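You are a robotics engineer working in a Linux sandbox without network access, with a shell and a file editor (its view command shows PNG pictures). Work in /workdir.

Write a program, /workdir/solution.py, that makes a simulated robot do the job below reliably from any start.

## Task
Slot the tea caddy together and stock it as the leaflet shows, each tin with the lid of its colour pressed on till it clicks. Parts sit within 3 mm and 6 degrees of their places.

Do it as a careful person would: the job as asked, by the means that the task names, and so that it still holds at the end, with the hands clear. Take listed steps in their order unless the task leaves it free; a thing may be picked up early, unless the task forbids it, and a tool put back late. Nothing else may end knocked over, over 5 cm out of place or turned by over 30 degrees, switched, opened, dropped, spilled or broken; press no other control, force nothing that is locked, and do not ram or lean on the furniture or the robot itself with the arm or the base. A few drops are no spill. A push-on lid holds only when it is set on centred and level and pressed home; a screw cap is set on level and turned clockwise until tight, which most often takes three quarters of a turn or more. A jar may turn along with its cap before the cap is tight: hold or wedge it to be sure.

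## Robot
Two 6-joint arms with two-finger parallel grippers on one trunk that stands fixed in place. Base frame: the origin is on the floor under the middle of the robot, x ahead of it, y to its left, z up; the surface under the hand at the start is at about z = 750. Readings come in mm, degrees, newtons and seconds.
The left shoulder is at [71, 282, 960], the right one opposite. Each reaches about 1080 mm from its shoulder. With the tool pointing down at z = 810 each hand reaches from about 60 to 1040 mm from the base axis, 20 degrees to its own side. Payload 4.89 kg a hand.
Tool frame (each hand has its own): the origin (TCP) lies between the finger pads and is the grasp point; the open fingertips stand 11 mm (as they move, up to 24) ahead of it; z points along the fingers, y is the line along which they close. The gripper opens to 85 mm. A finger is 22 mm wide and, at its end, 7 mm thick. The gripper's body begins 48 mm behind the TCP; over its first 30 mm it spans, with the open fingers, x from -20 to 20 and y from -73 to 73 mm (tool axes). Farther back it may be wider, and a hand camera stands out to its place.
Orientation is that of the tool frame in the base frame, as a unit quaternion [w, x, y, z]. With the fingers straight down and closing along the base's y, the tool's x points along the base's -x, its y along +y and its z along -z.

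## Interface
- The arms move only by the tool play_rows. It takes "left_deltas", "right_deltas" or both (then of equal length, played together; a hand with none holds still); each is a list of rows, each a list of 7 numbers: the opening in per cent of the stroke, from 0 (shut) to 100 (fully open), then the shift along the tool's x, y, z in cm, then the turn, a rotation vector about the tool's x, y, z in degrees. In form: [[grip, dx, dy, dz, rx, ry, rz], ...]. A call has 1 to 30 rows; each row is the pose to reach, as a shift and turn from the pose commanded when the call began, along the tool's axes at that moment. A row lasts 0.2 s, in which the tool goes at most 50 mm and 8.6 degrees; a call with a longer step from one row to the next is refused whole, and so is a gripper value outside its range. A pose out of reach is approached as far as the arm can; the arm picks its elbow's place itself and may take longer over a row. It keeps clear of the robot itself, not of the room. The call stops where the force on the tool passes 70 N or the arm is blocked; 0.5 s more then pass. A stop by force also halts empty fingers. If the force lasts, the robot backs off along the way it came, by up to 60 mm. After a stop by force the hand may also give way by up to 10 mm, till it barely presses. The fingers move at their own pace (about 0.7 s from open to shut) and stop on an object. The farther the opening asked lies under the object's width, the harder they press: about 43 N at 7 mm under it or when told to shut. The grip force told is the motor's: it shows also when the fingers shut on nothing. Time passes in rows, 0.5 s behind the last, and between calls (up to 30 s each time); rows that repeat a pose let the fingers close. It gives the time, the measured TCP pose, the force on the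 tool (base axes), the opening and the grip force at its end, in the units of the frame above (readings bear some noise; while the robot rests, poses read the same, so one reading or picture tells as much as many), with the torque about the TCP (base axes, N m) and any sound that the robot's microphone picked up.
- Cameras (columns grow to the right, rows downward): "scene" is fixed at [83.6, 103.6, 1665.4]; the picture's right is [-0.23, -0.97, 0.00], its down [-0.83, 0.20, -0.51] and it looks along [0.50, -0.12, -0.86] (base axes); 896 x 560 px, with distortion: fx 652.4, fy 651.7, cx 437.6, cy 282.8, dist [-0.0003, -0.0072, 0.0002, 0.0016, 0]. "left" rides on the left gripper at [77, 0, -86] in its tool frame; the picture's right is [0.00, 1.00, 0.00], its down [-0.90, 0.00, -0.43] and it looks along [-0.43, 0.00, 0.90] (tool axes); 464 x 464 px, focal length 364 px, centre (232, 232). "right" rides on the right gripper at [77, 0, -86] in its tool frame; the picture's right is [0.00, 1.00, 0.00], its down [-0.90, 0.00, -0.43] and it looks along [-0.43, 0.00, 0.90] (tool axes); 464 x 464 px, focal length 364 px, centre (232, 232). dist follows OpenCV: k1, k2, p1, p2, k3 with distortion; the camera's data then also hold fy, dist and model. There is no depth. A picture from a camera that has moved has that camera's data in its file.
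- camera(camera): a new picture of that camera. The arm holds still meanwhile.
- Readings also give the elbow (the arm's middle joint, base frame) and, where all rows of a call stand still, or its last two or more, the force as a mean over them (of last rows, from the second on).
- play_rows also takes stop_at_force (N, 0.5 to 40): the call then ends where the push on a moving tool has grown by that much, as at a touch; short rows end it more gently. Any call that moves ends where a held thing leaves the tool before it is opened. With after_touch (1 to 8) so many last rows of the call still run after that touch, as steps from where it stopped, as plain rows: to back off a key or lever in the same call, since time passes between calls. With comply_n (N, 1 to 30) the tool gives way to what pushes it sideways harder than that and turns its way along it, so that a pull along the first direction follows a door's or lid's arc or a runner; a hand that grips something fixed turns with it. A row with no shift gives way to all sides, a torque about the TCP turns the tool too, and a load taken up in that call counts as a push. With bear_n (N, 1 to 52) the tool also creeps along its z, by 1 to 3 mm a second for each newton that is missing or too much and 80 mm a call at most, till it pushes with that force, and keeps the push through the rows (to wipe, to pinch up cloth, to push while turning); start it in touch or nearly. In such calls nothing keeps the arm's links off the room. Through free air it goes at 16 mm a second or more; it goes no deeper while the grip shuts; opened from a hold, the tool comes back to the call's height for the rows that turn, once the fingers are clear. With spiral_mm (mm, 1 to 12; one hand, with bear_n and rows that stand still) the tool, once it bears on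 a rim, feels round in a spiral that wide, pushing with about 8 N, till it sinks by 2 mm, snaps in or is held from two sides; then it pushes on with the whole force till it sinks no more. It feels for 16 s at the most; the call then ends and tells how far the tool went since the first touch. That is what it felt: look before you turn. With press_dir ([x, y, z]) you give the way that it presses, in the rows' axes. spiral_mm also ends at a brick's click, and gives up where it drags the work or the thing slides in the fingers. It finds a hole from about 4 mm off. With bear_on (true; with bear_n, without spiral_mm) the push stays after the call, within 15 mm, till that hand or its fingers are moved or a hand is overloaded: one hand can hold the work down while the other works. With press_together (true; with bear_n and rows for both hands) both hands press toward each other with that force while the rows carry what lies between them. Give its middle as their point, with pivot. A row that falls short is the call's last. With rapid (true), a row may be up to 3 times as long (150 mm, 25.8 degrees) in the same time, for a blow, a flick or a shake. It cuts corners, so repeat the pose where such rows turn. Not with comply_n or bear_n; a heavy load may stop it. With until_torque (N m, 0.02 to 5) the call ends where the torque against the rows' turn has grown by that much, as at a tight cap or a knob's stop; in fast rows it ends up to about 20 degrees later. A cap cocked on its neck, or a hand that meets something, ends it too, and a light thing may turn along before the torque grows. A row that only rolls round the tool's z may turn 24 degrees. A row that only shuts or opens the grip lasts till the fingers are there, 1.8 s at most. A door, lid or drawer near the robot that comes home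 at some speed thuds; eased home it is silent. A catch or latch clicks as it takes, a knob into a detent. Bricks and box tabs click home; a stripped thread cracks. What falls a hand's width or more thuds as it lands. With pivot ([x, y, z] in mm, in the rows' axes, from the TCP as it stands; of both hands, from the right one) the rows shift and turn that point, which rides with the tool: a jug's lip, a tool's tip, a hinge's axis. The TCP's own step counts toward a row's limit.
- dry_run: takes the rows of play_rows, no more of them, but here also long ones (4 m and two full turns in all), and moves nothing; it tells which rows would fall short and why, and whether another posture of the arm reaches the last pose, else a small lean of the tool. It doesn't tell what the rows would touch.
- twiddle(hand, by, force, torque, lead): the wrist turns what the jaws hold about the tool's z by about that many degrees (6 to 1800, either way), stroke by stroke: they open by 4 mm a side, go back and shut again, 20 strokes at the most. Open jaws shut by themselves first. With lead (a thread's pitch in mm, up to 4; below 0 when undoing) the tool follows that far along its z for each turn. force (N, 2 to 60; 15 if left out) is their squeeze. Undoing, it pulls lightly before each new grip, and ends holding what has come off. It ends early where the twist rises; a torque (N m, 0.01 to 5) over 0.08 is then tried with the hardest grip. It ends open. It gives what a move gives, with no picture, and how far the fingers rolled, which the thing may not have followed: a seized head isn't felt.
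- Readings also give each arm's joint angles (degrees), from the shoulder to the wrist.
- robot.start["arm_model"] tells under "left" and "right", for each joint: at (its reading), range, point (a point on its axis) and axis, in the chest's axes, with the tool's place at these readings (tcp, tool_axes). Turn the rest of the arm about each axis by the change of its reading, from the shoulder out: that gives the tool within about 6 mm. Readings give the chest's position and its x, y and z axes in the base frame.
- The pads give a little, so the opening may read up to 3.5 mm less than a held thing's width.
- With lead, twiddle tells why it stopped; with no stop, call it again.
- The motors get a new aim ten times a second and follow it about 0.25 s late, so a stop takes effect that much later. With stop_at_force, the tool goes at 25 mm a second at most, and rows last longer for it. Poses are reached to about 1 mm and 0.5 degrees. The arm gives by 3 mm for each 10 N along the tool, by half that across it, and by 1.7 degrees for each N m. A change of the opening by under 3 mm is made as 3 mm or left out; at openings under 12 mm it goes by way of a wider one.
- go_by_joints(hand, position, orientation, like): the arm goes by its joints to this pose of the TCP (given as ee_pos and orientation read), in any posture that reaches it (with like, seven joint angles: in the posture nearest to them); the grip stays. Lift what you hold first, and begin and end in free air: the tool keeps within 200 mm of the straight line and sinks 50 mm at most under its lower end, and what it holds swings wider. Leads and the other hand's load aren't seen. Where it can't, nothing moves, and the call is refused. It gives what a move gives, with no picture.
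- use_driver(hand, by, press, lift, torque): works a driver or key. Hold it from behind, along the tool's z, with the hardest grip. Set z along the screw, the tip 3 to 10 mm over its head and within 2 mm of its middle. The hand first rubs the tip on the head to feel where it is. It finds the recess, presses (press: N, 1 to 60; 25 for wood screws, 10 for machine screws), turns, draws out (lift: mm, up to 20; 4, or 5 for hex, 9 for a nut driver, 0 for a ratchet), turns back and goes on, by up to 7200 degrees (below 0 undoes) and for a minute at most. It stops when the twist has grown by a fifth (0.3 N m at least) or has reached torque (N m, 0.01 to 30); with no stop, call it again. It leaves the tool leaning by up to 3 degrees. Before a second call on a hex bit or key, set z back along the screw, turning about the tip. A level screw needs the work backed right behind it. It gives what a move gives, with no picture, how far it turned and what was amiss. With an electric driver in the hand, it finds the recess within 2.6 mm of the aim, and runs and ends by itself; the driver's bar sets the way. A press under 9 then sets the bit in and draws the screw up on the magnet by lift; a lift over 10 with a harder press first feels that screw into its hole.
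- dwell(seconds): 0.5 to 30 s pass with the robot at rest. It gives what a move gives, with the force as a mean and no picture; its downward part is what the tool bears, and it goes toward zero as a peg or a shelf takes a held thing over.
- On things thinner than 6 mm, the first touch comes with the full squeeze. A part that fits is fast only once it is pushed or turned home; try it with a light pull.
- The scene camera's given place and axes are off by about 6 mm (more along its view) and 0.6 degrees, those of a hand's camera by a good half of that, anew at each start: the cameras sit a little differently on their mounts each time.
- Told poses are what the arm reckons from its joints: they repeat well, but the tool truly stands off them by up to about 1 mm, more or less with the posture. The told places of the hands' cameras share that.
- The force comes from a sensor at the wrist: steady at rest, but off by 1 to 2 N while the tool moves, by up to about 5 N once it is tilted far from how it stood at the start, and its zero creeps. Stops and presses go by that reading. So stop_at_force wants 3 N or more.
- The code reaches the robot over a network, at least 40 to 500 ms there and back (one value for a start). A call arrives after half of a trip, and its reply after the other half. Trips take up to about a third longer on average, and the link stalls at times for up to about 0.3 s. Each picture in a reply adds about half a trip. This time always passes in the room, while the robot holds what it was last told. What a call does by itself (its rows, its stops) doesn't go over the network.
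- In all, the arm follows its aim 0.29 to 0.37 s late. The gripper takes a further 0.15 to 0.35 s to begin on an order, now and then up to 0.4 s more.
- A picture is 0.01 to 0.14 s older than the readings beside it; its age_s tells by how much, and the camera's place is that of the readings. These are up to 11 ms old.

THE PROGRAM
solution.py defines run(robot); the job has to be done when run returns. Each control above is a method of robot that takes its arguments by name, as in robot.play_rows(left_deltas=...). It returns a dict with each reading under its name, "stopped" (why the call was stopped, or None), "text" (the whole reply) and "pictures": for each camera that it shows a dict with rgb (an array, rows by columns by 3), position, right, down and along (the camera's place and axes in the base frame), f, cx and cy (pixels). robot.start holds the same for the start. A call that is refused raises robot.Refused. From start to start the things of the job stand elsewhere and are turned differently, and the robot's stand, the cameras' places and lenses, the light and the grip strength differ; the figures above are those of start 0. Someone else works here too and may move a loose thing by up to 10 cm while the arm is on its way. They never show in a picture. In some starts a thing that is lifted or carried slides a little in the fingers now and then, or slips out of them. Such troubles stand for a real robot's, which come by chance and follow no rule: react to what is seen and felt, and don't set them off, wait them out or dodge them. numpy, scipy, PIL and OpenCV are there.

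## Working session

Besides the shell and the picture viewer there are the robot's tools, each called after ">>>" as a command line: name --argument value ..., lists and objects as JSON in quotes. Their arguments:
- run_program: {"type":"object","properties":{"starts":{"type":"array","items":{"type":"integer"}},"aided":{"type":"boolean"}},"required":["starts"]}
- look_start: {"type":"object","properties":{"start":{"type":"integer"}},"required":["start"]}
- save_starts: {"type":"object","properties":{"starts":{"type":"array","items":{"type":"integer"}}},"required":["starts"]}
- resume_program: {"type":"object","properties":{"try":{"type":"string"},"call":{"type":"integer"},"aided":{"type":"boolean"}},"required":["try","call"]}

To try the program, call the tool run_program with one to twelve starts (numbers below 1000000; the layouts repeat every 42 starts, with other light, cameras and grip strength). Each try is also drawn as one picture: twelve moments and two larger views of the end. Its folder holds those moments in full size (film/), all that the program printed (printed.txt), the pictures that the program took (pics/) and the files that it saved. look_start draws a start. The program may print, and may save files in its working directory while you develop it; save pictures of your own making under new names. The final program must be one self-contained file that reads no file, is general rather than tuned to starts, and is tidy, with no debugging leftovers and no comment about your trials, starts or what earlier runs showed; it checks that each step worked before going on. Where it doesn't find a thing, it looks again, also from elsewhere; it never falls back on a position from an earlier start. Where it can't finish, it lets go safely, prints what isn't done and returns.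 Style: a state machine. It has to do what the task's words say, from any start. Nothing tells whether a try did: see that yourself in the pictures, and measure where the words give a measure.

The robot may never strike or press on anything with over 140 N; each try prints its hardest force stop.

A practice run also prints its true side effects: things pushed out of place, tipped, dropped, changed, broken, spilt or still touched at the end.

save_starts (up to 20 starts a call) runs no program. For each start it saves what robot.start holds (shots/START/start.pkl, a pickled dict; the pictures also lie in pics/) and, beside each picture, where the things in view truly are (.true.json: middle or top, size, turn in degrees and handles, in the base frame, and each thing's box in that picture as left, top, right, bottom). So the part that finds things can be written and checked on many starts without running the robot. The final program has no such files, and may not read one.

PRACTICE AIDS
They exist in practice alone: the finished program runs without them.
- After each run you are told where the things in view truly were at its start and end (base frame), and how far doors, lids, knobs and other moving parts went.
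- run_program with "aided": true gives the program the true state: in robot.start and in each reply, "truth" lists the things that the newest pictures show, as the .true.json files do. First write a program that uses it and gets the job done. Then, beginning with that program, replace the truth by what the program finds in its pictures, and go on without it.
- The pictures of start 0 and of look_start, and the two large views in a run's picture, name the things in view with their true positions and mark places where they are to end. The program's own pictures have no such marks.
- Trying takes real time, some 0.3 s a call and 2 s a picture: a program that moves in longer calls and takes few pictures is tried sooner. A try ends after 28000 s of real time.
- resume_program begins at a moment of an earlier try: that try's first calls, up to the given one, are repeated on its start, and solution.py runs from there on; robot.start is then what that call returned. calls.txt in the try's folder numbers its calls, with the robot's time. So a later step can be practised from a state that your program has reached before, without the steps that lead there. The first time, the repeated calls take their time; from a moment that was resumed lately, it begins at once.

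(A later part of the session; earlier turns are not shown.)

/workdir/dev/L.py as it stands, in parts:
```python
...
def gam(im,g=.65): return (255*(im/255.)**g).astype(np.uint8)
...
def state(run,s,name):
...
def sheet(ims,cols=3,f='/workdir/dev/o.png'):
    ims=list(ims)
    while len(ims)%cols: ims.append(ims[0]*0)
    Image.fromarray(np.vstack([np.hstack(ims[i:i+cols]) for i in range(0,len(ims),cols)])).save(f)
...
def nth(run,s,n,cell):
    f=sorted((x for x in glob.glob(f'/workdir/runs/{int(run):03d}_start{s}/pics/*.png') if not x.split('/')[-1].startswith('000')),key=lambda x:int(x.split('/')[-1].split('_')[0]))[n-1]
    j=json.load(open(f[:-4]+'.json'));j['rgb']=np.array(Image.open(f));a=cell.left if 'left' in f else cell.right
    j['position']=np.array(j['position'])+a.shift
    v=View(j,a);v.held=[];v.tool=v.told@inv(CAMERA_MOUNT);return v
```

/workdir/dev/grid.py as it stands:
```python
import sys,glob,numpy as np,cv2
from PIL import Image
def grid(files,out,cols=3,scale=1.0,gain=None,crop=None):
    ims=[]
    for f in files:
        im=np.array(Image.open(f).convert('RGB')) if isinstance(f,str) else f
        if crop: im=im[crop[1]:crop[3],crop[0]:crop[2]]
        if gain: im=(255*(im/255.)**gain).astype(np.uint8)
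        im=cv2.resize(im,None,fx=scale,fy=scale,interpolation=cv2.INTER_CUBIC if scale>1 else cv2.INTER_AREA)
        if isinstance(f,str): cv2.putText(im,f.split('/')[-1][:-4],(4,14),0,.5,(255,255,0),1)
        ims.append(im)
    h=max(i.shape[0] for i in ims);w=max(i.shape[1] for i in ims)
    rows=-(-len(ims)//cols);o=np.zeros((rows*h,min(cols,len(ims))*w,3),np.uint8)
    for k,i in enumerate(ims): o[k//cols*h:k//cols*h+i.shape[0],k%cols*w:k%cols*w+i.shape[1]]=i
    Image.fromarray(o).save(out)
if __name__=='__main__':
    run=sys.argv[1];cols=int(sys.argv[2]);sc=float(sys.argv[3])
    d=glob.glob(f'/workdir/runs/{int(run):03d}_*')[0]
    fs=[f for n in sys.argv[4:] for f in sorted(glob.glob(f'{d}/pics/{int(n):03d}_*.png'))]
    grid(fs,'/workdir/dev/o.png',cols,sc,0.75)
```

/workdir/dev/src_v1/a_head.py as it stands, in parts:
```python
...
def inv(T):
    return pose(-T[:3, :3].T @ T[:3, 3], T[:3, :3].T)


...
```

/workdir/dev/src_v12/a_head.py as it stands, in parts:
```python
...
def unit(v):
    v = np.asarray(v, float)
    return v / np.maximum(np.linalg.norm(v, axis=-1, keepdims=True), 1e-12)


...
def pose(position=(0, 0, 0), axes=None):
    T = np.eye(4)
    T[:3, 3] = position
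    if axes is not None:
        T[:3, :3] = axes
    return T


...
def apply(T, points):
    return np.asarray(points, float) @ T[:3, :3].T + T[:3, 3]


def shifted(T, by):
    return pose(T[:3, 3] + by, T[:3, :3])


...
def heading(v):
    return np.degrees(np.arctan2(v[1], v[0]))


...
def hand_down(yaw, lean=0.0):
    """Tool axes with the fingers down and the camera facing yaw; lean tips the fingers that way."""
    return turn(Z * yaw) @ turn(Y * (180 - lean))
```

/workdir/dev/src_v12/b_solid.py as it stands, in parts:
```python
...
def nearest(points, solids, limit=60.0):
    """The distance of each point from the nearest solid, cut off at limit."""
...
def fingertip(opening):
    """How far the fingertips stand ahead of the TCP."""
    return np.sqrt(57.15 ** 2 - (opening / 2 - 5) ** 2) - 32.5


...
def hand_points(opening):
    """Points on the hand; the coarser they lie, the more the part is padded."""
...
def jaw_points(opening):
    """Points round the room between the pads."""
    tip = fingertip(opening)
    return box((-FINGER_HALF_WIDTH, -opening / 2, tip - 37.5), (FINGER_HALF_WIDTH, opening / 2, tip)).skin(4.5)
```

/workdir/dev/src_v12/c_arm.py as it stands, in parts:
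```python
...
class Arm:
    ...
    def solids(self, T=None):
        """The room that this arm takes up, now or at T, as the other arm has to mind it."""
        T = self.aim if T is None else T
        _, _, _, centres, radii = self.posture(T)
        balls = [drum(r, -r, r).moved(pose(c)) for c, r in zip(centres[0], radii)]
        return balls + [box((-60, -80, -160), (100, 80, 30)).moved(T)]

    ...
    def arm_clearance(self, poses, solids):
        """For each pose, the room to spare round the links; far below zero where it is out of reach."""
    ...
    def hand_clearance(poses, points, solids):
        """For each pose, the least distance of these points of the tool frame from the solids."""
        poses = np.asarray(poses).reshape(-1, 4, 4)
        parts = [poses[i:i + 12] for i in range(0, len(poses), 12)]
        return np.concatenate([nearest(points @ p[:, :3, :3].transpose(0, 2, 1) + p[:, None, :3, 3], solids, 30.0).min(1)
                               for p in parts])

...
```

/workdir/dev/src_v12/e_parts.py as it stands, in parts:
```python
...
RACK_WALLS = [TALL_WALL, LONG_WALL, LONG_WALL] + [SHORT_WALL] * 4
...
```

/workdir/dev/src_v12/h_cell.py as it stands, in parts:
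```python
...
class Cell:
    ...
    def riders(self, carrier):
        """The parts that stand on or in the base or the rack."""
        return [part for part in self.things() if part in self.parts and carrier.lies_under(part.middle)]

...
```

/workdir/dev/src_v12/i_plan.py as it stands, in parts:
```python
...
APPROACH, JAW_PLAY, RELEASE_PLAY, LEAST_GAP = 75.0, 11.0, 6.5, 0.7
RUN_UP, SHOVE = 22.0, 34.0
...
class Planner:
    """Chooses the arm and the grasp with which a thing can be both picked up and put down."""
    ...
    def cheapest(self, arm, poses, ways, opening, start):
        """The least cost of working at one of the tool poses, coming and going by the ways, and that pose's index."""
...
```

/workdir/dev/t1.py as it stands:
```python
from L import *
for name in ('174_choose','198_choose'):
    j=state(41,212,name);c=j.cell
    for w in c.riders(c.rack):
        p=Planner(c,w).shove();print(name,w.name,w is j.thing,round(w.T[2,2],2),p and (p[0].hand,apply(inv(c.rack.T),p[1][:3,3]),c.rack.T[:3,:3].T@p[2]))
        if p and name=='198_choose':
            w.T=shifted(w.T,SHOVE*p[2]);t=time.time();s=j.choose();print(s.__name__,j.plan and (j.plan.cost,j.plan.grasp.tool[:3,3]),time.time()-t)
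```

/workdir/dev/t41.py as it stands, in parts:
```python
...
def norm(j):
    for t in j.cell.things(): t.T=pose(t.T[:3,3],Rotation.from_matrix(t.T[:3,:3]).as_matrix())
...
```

```bash
cd /workdir; cat dev/L.py; cat dev/hook.py
```

```text
import glob,pickle,json,sys,types,time
src=''.join(open(f).read() for f in sorted(glob.glob('/workdir/src/[a-z]_*.py')))
open('/tmp/allsrc.py','w').write(src)
exec(compile(src,'/tmp/allsrc.py','exec'))
from grid import grid
from PIL import Image
np.set_printoptions(suppress=True,precision=2,linewidth=170)
U=np.array([.7071,-.7071,0]);V=np.array([.7071,.7071,0])
def rundir(n): return glob.glob(f'/workdir/runs/{int(n):03d}_*')[0]
def fake(hand='left'): return types.SimpleNamespace(mount=np.zeros(6),calibrated=False,tool=None,opening=85,hand=hand,load=None)
def gam(im,g=.65): return (255*(im/255.)**g).astype(np.uint8)
def overlay(view,items,zoom=1,size=None,centre=None,hiders=(),col=(0,255,255)):
    im=cv2.resize(gam(view.rgb),None,fx=zoom,fy=zoom,interpolation=cv2.INTER_CUBIC)
    for shape,T in items:
        p,w=shape.edges(T,view,hiders)
        for u in view.project(apply(T,p)):
            x,y=((u+.5)*zoom-.5).round().astype(int)
            im[max(y,0):y+1+(zoom>1.9),max(x,0):x+1+(zoom>1.9)]=col
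    if size:
        c=(view.project(items[0][1][:3,3] if centre is None else centre)*zoom).astype(int)
        im=cv2.getRectSubPix(im,(size,size),(float(c[0]),float(c[1])))
    return im
def ruled(view,o,ex,ey,w,h,s,step=5):
    a,b=np.meshgrid((np.arange(w)-w/2)*s,(np.arange(h)-h/2)*s)
    uv=view.project(np.asarray(o,float)+a[...,None]*ex+b[...,None]*ey).astype(np.float32)
    im=gam(cv2.remap(view.rgb,uv,None,cv2.INTER_CUBIC))
    for k in range(-600,601,step):
        x=int(round(w/2+k/s));y=int(round(h/2+k/s))
        cv2.line(im,(x,h-8),(x,h),(255,255,0),1);cv2.putText(im,str(k),(x-8,h-12),0,.3,(255,255,0))
        cv2.line(im,(0,y),(8,y),(255,255,0),1);cv2.putText(im,str(k),(10,y+3),0,.3,(255,255,0))
        for j in range(-600,601,step): cv2.circle(im,(x,int(round(h/2+j/s))),0,(0,255,255),1)
    return im
def shot(s):
    d=pickle.load(open(f'/workdir/shots/{s}/start.pkl','rb'))
    t=json.load(open(f'/workdir/shots/{s}/pics/000_scene.true.json'))['things']
    vs={'scene':View(d['pictures']['scene'])}
    for h in HANDS:
        a=fake(h);w,x,y,z=d[h+'_orientation'];a.tool=pose(d[h+'_ee_pos'],Rotation.from_quat([x,y,z,w]).as_matrix());vs[h]=View(d['pictures'][h],a)
    return d,t,vs
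class Mock:
    Refused=RuntimeError
    def __init__(self,s):
        self.start=pickle.load(open(f'/workdir/shots/{s}/start.pkl','rb'));self.r={k:v for k,v in self.start.items() if k!='pictures'};self.calls=0
        self.T={h:pose(self.r[h+'_ee_pos'],Rotation.from_quat(np.roll(self.r[h+'_orientation'],-1)).as_matrix()) for h in HANDS}
    def play_rows(self,left_deltas=None,right_deltas=None,**o):
        h='left' if left_deltas else 'right';rows=left_deltas or right_deltas;r=np.array(rows[-1]);self.calls+=1
        self.T[h]=nudged(self.T[h],np.r_[r[1:4]*10,r[4:]]);self.r['clock']+=.2*len(rows)+.8
        self.r[h+'_ee_pos']=self.T[h][:3,3];self.r[h+'_orientation']=np.roll(Rotation.from_matrix(self.T[h][:3,:3]).as_quat(),1);self.r[h+'_opening']=r[0]*.85
        return dict(self.r,stopped=None,text='')
    def camera(self,camera):
        p=dict(self.start['pictures'][camera])
        if camera!='scene':
            C=self.T[camera]@CAMERA_MOUNT;p.update(position=C[:3,3],right=C[:3,0],down=C[:3,1],along=C[:3,2])
        return dict(pictures={camera:p})
def load(run,s):
    d=pickle.load(open(f'/workdir/runs/{int(run):03d}_start{s}/log.pkl','rb'));a=fake();a.mount=d['mount'];a.calibrated=True;vs=[]
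    for rgb,told,focal,centre,op in d['views']:
        a.opening=op;v=View(dict(rgb=rgb,position=told[:3,3],right=told[:3,0],down=told[:3,1],along=told[:3,2],f=focal[0],cx=centre[0]+.5,cy=centre[1]+.5),a);vs.append(v)
    d['truth']=json.load(open(f'/workdir/shots/{s%42}/pics/000_scene.true.json'))['things']
    return d,a,vs
def state(run,s,name):
    import io
    f=name if '/' in name else glob.glob(f'/workdir/runs/{int(run):03d}_start{s}/state_{name}*')[0]
    SH={k:v for k,v in globals().items() if isinstance(v,Shape)}
    class Ld(pickle.Unpickler):
        def persistent_load(self,k): return None if k=='robot' else SH.get(k) or globals()[k]
    j=Ld(open(f,'rb')).load()[0]
    for p in j.cell.parts: p.__dict__.setdefault('lost_at',None);p.__dict__.setdefault('seen',True)
    for a in j.cell.arms:
        a.__dict__.setdefault('barred',[]);a.__dict__.setdefault('grey',None)
        if isinstance(a.grey,float): a.grey=np.float32([1+1.5*a.grey,1,1-1.5*a.grey])
        a.barred=[b for b in a.barred if len(b)==25]
    for p in j.steps: p.__dict__.setdefault('leeway',1.7)
    for v in j.views: v.__dict__.setdefault('held',[])
    return j
def pic(run,s,n,cell):
    f=sorted(glob.glob(f'/workdir/runs/{int(run):03d}_start{s}/pics/*.png'));f=[x for x in f if not x.split('/')[-1].startswith('000')][n]
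    j=json.load(open(f[:-4]+'.json'));j['rgb']=np.array(Image.open(f));a=cell.left if 'left' in f else cell.right
    j['position']=np.array(j['position'])+a.shift
    return View(j,a)
def picn(run,s,n,cell):
    f=glob.glob(f'/workdir/runs/{int(run):03d}_start{s}/pics/{n:03d}_*.png')[0]
    j=json.load(open(f[:-4]+'.json'));j['rgb']=np.array(Image.open(f));a=cell.left if 'left' in f else cell.right
    j['position']=np.array(j['position'])+a.shift
    return View(j,a)
def calls(run,s,lo=0,hi=9999):
    return [(int(x.split('/')[-1][:3]),x.split('/')[-1][4]) for x in sorted(glob.glob(f'/workdir/runs/{int(run):03d}_start{s}/pics/*.png')) if lo<=int(x.split('/')[-1][:3])<=hi]
def sheet(ims,cols=3,f='/workdir/dev/o.png'):
    ims=list(ims)
    while len(ims)%cols: ims.append(ims[0]*0)
    Image.fromarray(np.vstack([np.hstack(ims[i:i+cols]) for i in range(0,len(ims),cols)])).save(f)
def snaps(view,shape,T,hid,zoom=3,size=700,centre=None,reach=2.5):
    im=cv2.resize(gam(view.rgb),None,fx=zoom,fy=zoom,interpolation=cv2.INTER_CUBIC)
    p,w=shape.edges(T,view,hid);uv,n=project_edges(view,T,p,w);o,wt=view.snap(uv,n,reach)
    for u,k,d,q in zip(uv,n,o,wt):
        a=tuple(((u+.5)*zoom-.5).round().astype(int));b=tuple(((u+k*d+.5)*zoom-.5).round().astype(int))
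        col=(255,0,255) if q<=.15 else (0,255,0) if abs(d)<.9 else (255,0,0)
        cv2.line(im,a,b,col,1);cv2.circle(im,a,1,col,-1)
    c=view.project(T[:3,3] if centre is None else centre)*zoom
    return cv2.getRectSubPix(im,(size,size),(float(c[0]),float(c[1])))
def nth(run,s,n,cell):
    f=sorted((x for x in glob.glob(f'/workdir/runs/{int(run):03d}_start{s}/pics/*.png') if not x.split('/')[-1].startswith('000')),key=lambda x:int(x.split('/')[-1].split('_')[0]))[n-1]
    j=json.load(open(f[:-4]+'.json'));j['rgb']=np.array(Image.open(f));a=cell.left if 'left' in f else cell.right
    j['position']=np.array(j['position'])+a.shift
    v=View(j,a);v.held=[];v.tool=v.told@inv(CAMERA_MOUNT);return v

# ======== development only
import pickle, time, traceback, os, io
SHAPES = {k: v for k, v in globals().items() if isinstance(v, Shape)}
CLASSES = {c.__name__: c for c in (Job, Step, Cell, Thing, Arm, View, Solid, Grasp, Plan, Trouble, NoWay)}
View.__getstate__ = lambda self: {k: v for k, v in self.__dict__.items() if k != 'clear'}
class Saver(pickle.Pickler):
    def persistent_id(self, o):
        if isinstance(o, Shape): return next(k for k, v in SHAPES.items() if v is o)
        if isinstance(o, type) and CLASSES.get(o.__name__) is o: return o.__name__
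        if o is ROBOT: return 'robot'
class Loader(pickle.Unpickler):
    def persistent_load(self, k): return ROBOT if k == 'robot' else SHAPES.get(k) or CLASSES[k]
LOG = []
def log(*a): LOG.append(' '.join(str(x) for x in a))
def r1(v): return np.round(np.asarray(v, float), 1).tolist()
class Counter:
    def __init__(self, robot): self.robot, self.start, self.Refused, self.n, self.pics = robot, robot.start, robot.Refused, 0, 0
    def __getattr__(self, name):
        def call(**kw):
            self.n += 1; self.pics += name == 'camera'
            r = getattr(self.robot, name)(**kw)
            if r.get('stopped') and "row's line" not in r['stopped'] or 'spiral_mm' in kw: log('   STOP', self.n, r['stopped'], [l[:150] for l in r['text'].split('\n') if 'spiral' in l or 'felt' in l])
            if name != 'camera': open('trace.txt', 'a').write(f"#{self.n} {name} {[(k, v) for k, v in kw.items() if 'deltas' not in k]}\n" + '\n'.join(l for l in r.get('text', '').split('\n') if not re.match(r'(left|right)_(joint|elbow|orient|moment)|chest', l)) + '\n')
            for h in re.findall(r"heard: (.*)", r.get('text', '')): log('   heard', self.n, h)
            return r
        return call
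def spy(cls, name, show):
    f = getattr(cls, name)
    def g(*a, **k):
        pre = show(*a, **k); r = f(*a, **k); m = pre(r)
        if m: log('  ', name, *m)
        return r
    setattr(cls, name, g)
def _fit(c, t, vs):
    return lambda r: (t.name, len(vs), round(r[1], 2), r1(apart(r[0], t.T)))
spy(Cell, 'fit_level', lambda c, t, T, vs, play=None: lambda r: (len(vs), round(r[1], 2), r1(apart(r[0], T))))
spy(Cell, 'balance', lambda c, a, vs: lambda r: (a.hand, np.round(a.grey, 3)))
def _follow(c, t, vs):
    T = t.T
    return lambda r: (not r or apart(T, t.T)[0] > .8) and (t.name, r, r1(apart(T, t.T)))
def _held(c, t, v):
    def f(r):
        if r is None: return ('NONE',)
        p = pose(12 * Z); D = inv(p) @ r @ inv(t.in_hand) @ p
        return r1([D[0, 3], D[2, 3], turn_of(D)[1]]),
    return f
spy(Cell, 'fit', _fit); spy(Cell, 'follow', _follow); spy(Cell, 'fit_held', _held)
spy(Cell, 'find', lambda c, t, vs, guess=None: lambda r: (t.name, len(vs), round(r[1], 2), r[0] is not None and (r1(apply(inv(c.table.T), r[0][:3, 3])), round(angle_between(r[0][:3, 2], Z)))))
spy(Cell, 'amiss', lambda c, ps, vs: lambda r: [p.name for p in r])
spy(Cell, 'relocate', lambda c, a, t: (lambda T: lambda r: (t.name, r1(apart(T, t.T))))(t.T))
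spy(Cell, 'calibrate', lambda c, a: lambda r: (a.hand, r1(a.mount), r1(a.shift)))
spy(Arm, 'feel', lambda a, *g, force, step: lambda r: (r or force > 8) and (force, r, r1(a.tool[2, 3] - (JOB.destination @ inv(a.load.in_hand) if a.load else g[-1])[2, 3]), r1(a.force)))
_sc = slot_contrast
def slot_contrast(*a):
    r = _sc(*a); log('   slot', r and round(r, 3)); return r
_bs = busyness
def busyness(*a):
    r = _bs(*a); log('   busy', r and round(r, 1)); return r
RESUME = None
STOP_AT = None
SAVE_AT = ('sight', 'choose', 'carry', 'check', 'recover', 'find_stock', 'review', 'finish')
def _guard(f):
    def g(self, state):
        def h():
            try: return state()
            except ValueError: log(traceback.format_exc()[-700:]); print('VALUEERROR'); raise
        return f(self, h)
    return g
Job.advance = _guard(Job.advance)
def run(robot):
    global ROBOT, JOB
    ROBOT = Counter(robot); odd = []
    if RESUME:
        job, name, ROBOT.n = Loader(open(RESUME, 'rb')).load(); state = getattr(job, name)
        for p in job.cell.parts: p.__dict__.setdefault('lost_at', None)
        if 'PATCH' in globals(): state = PATCH(job) or state
    else:
        job = Job(ROBOT); state = job.find_caddy
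    JOB = job
    try:
        for _ in range(MOST_STATES):
            if not state: break
            name = state.__name__
            job.cell.readings.pop('pictures', None)
            if name in SAVE_AT or name == STOP_AT:
                if not isinstance(job.trouble, (str, type(None))): job.trouble = str(job.trouble)
                Saver(open(f'state_{ROBOT.n:03d}_{name}.pkl', 'wb')).dump((job, name, ROBOT.n))
            if name == STOP_AT: break
            if name in ('sight', 'survey', 'recover', 'press', 'slide', 'shove', 'replan', 'put_back', 'review', 'finish', 'find_caddy'):
                log(name, job.thing and job.thing.name, f'call {ROBOT.n} pic {ROBOT.pics} t {job.cell.readings["clock"]:.0f}', job.trouble if name in ('recover', 'survey') else '')
                if name not in ('sight', 'slide', 'review', 'finish') and ROBOT.n > 25: odd.append(f'{name}@{ROBOT.n}')
            if 'BEFORE' in globals(): state = BEFORE(job, name) or state
            state = job.advance(state)
            if name == 'choose' and job.plan: log('   plan', job.plan.arm.hand, 'final' if job.final else 'STOPOVER', round(job.plan.cost, 1), 'lean', round(angle_between((job.thing.T @ job.plan.grasp.tool)[:3, 2], -Z)), 'open', job.plan.opening)
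            if name == 'check' and job.final and job.thing.T is not None: log('   error', r1(job.step.error(job.thing.T)), job.step.done)
            open('log.txt', 'w').write('\n'.join(LOG) + '\n')
    except Exception:
        print(traceback.format_exc()[-900:])
    print(ROBOT.n, 'calls', *odd[:14])
```

```bash
cd /workdir; sed -n 70,140p runs/048_start265/log.txt | cut -c1-200; cd dev; cat > /tmp/a.py <<'E'
from L import *
j=state(48,263,'129_choose');c=j.cell
ims=[gam(nth(48,263,n,c).rgb) for n in (42,43,45,53)]
j2=state(48,269,'222_*');c2=j2.cell
ims+=[gam(nth(48,269,n,c2).rgb) for n in (63,64)]
sheet(ims)
E
python /tmp/a.py 2>&1 | tail -3 || true; PYTHONPATH=. python /tmp/a.py
```

```text
   fit short wall 2 0.81 [0.4, 0.3]
sight short wall call 133 pic 49 t 275 
   fit short wall 1 0.92 [0.1, 0.1]
sight short wall call 135 pic 50 t 280 
   fit short wall 1 0.76 [0.3, 0.4]
   fit short wall 2 0.8 [0.5, 0.3]
sight short wall call 139 pic 52 t 288 
   fit short wall 1 0.86 [0.2, 0.2]
sight short wall call 141 pic 53 t 294 
   fit short wall 1 0.78 [0.2, 0.2]
   fit short wall 2 0.81 [0.2, 0.1]
sight short wall call 145 pic 55 t 303 
   fit short wall 1 0.88 [0.1, 0.1]
sight short wall call 147 pic 56 t 308 
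   fit short wall 1 0.8 [0.2, 0.4]
   fit short wall 2 0.82 [0.1, 0.2]
sight short wall call 151 pic 58 t 318 
   fit short wall 1 0.88 [0.1, 0.2]
finish short wall call 153 pic 59 t 322 
  File "/tmp/a.py", line 1, in <module>
    from L import *
ModuleNotFoundError: No module named 'L'Traceback (most recent call last):
  File "/tmp/a.py", line 1, in <module>
    from L import *
  File "/workdir/dev/L.py", line 4, in <module>
    exec(compile(src,'/tmp/allsrc.py','exec'))
    ~~~~^^^^^^^^^^^^^^^^^^^^^^^^^^^^^^^^^^^^^^
  File "/tmp/allsrc.py", line 7, in <module>
    import cv2
ModuleNotFoundError: No module named 'cv2'
```

View /workdir/dev/o.png

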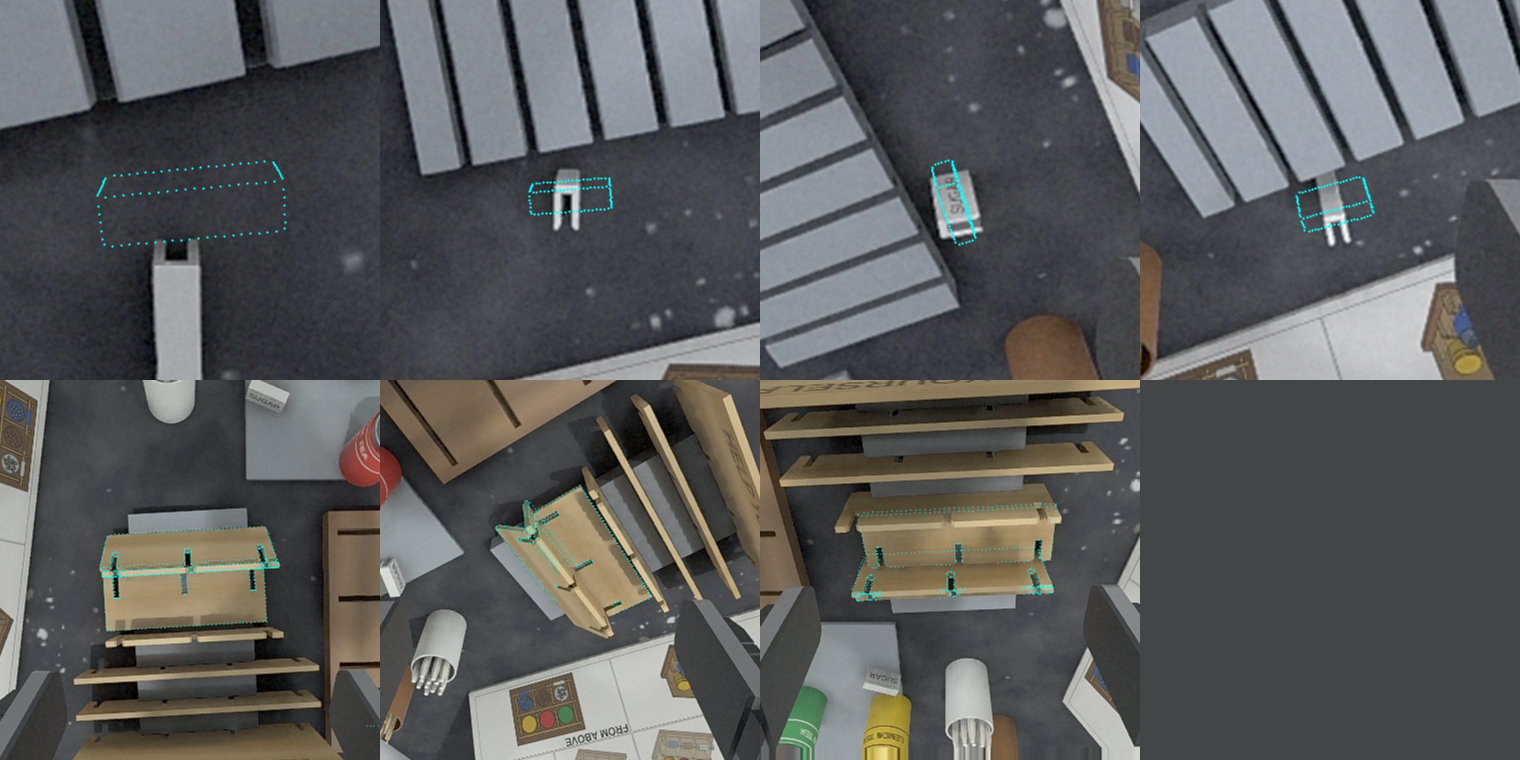

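```bash
cd /workdir/dev; cp /tmp/a.py t1.py; python t1.py
```

```text
(no output)
```

View /workdir/dev/o.png

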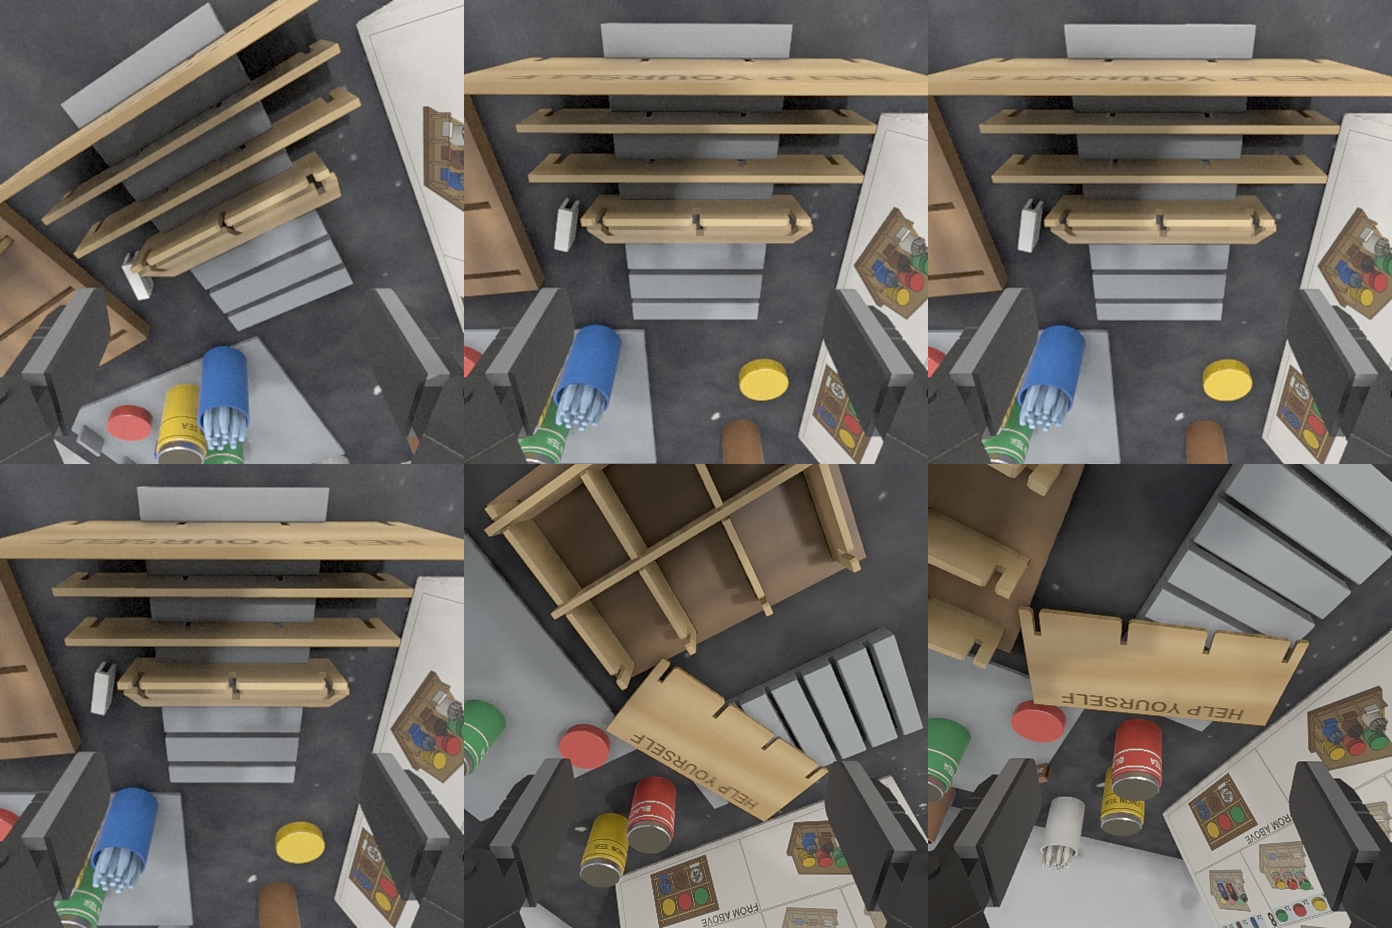

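```bash
cd /workdir/dev; cat > t1.py <<'E'
from L import *
for s,name in ((263,'129_choose'),(265,'117_choose')):
    try: j=state(48,s,name)
    except IndexError:
        print(sorted(glob.glob(f'/workdir/runs/048_start{s}/state_1*'))); continue
    c=j.cell
    print(s,j.thing.name)
    for p in c.parts:
        if p.T is not None:
            q=inv(c.rack.T)@p.T
            if np.linalg.norm(q[:2,3])<220: print('  ',p.name,p is j.thing,q[:3,3],q[:3,2],q[:3,0])
    skin=apply(j.thing.T,j.thing.shape.skin)
    props=[w for w in c.riders(c.rack) if w.shape in RACK_WALLS and w.T[2,2]>0.95 and nearest(skin,w.solids).min()<4]
    print('props',len(props),[ (w.name,nearest(skin,w.solids).min()) for w in c.riders(c.rack)])
    for w in [j.thing]+props:
        P=Planner(c,w)
        (end,_,middle),T=w.shape.solids[0].half,w.T
        for side,arm in itertools.product((1,-1),c.arms):
            way=-side*unit(T[:3,0]*(1,1,0))
            foot=min((apply(T,(side*end,0,z)) for z in (8,2*middle-8)),key=lambda p:p[2])
            spots=[apply(T,(side*end,y,2*middle-20)) for y in (10.5,-10.5)] if T[2,2]>0.95 else [foot]
            starts=np.array([pose(spot-RUN_UP*way+fingertip(0)*Z,hand_down(heading(way)+yaw)) for spot in spots for yaw in (90,-90)])
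            ways=[np.tile(by,(len(starts),1)) for by in ((RUN_UP+SHOVE)*way,APPROACH*Z)]
            cost,i=P.cheapest(arm,starts,ways,0,arm.aim)
            pts=np.vstack([hand_points(0),jaw_points(0)])
            print(w is j.thing,side,arm.hand,cost,arm.arm_clearance(starts,P.room),[arm.hand_clearance(x,pts,P.room)[0].round(1) for x in starts],[arm.hand_clearance(shifted(x,(RUN_UP+SHOVE)*way),pts,P.room)[0].round(1) for x in starts],nearest(w.middle+(end+SHOVE)*way,P.room))
E
python t1.py
```

```text
263 short wall
   tall wall False [-102.    0.    8.] [-0.  0.  1.] [-0.  1. -0.]
   long wall False [-68.   0.   8.] [-0.  0.  1.] [-0.  1. -0.]
   long wall False [-34.   0.   8.] [-0.  0.  1.] [-0.  1. -0.]
   short wall False [-0.04 -0.07  7.48] [-0.09  0.    1.  ] [-0.  1. -0.]
   short wall True [21.48  0.06 14.71] [-0.5   0.    0.87] [-0. -1.  0.]
   blue pot False [ 172.52 -104.18    6.  ] [ 0. -0.  1.] [ 0.71  0.71 -0.  ]
   white name clip False [  25.5  -111.28    0.15] [0. 0. 1.] [ 0.96 -0.27 -0.  ]
props 1 [('tall wall', np.float64(60.0)), ('long wall', np.float64(58.51357138598596)), ('long wall', np.float64(25.30748357409808)), ('short wall', np.float64(-2.245074564454571)), ('short wall', np.float64(-1.4921397450962104e-13))]
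True 1 left inf [50. 50.] [np.float64(0.6), np.float64(0.6)] [np.float64(-1.1), np.float64(-1.1)] 34.658294219642364
True 1 right inf [50. 50.] [np.float64(0.6), np.float64(0.6)] [np.float64(-1.1), np.float64(-1.1)] 34.658294219642364
True -1 left inf [50. 50.] [np.float64(5.0), np.float64(5.0)] [np.float64(-1.0), np.float64(-1.0)] 17.070515349778024
True -1 right inf [-1000. -1000.] [np.float64(5.0), np.float64(5.0)] [np.float64(-1.0), np.float64(-1.0)] 17.070515349778024
False 1 left inf [50. 50. 50. 50.] [np.float64(6.8), np.float64(6.8), np.float64(8.9), np.float64(8.9)] [np.float64(-2.5), np.float64(-2.5), np.float64(-2.4), np.float64(-2.4)] 15.39134636125379
False 1 right inf [-1000. -1000. -1000. -1000.] [np.float64(6.8), np.float64(6.8), np.float64(8.9), np.float64(8.9)] [np.float64(-2.5), np.float64(-2.5), np.float64(-2.4), np.float64(-2.4)] 15.39134636125379
False -1 left inf [50. 50. 50. 50.] [np.float64(6.8), np.float64(6.8), np.float64(9.1), np.float64(9.1)] [np.float64(-2.4), np.float64(-2.4), np.float64(-2.4), np.float64(-2.4)] 28.91447225605598
False -1 right inf [47.75 47.75 50.   50.  ] [np.float64(6.8), np.float64(6.8), np.float64(9.1), np.float64(9.1)] [np.float64(-2.4), np.float64(-2.4), np.float64(-2.4), np.float64(-2.4)] 28.91447225605598
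265 short wall
   tall wall False [-102.    0.    8.] [-0. -0.  1.] [0. 1. 0.]
   long wall False [-68.   0.   8.] [-0. -0.  1.] [0. 1. 0.]
   long wall False [-34.   0.   8.] [-0. -0.  1.] [0. 1. 0.]
   short wall False [68.    0.15  7.4 ] [-0. -0.  1.] [0. 1. 0.]
   short wall True [ 73.24 -36.76  22.21] [0.01 0.   1.  ] [ 0.01  1.   -0.  ]
   yellow tin False [189.68 -70.2    6.  ] [-0.  0.  1.] [0.7  0.71 0.  ]
   blue pot False [209.1   38.21  -0.  ] [ 0. -0.  1.] [ 0.7   0.71 -0.  ]
props 2 [('tall wall', np.float64(60.0)), ('long wall', np.float64(60.0)), ('long wall', np.float64(60.0)), ('short wall', np.float64(0.025459442003008093)), ('short wall', np.float64(-1.0436096431476471e-13))]
True 1 left 5.15342553541003 [50. 50. 50. 50.] [np.float64(-1.0), np.float64(-1.0), np.float64(3.5), np.float64(3.5)] [np.float64(-1.5), np.float64(-1.5), np.float64(3.0), np.float64(3.0)] 29.17609601264617
True 1 right inf [-1000. -1000. -1000. -1000.] [np.float64(-1.0), np.float64(-1.0), np.float64(3.5), np.float64(3.5)] [np.float64(-1.5), np.float64(-1.5), np.float64(3.0), np.float64(3.0)] 29.17609601264617
True -1 left 5.817753459548039 [50. 50. 50. 50.] [np.float64(30.0), np.float64(30.0), np.float64(30.0), np.float64(30.0)] [np.float64(-2.2), np.float64(-2.2), np.float64(2.3), np.float64(2.3)] 4.136712013888093
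True -1 right 5.824524323425389 [50. 50. 50. 50.] [np.float64(30.0), np.float64(30.0), np.float64(30.0), np.float64(30.0)] [np.float64(-2.2), np.float64(-2.2), np.float64(2.3), np.float64(2.3)] 4.136712013888093
False 1 left inf [50. 50. 50. 50.] [np.float64(25.7), np.float64(25.7), np.float64(25.7), np.float64(25.7)] [np.float64(-0.2), np.float64(-0.2), np.float64(-1.3), np.float64(-1.3)] 2.271239647842533
False 1 right inf [-1000. -1000. -1000. -1000.] [np.float64(25.7), np.float64(25.7), np.float64(25.7), np.float64(25.7)] [np.float64(-0.2), np.float64(-0.2), np.float64(-1.3), np.float64(-1.3)] 2.271239647842533
False -1 left inf [50. 50. 50. 50.] [np.float64(-1.0), np.float64(-1.0), np.float64(-2.5), np.float64(-2.5)] [np.float64(-1.0), np.float64(-1.0), np.float64(-2.1), np.float64(-2.1)] 34.3992645465687
False -1 right inf [50. 50. 50. 50.] [np.float64(-1.0), np.float64(-1.0), np.float64(-2.5), np.float64(-2.5)] [np.float64(-1.0), np.float64(-1.0), np.float64(-2.1), np.float64(-2.1)] 34.3992645465687
True 1 left 5.15342553541003 [50. 50. 50. 50.] [np.float64(-1.0), np.float64(-1.0), np.float64(3.5), np.float64(3.5)] [np.float64(-1.5), np.float64(-1.5), np.float64(3.0), np.float64(3.0)] 29.17609601264617
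True 1 right inf [-1000. -1000. -1000. -1000.] [np.float64(-1.0), np.float64(-1.0), np.float64(3.5), np.float64(3.5)] [np.float64(-1.5), np.float64(-1.5), np.float64(3.0), np.float64(3.0)] 29.17609601264617
True -1 left 5.817753459548039 [50. 50. 50. 50.] [np.float64(30.0), np.float64(30.0), np.float64(30.0), np.float64(30.0)] [np.float64(-2.2), np.float64(-2.2), np.float64(2.3), np.float64(2.3)] 4.136712013888093
True -1 right 5.824524323425389 [50. 50. 50. 50.] [np.float64(30.0), np.float64(30.0), np.float64(30.0), np.float64(30.0)] [np.float64(-2.2), np.float64(-2.2), np.float64(2.3), np.float64(2.3)] 4.136712013888093
```

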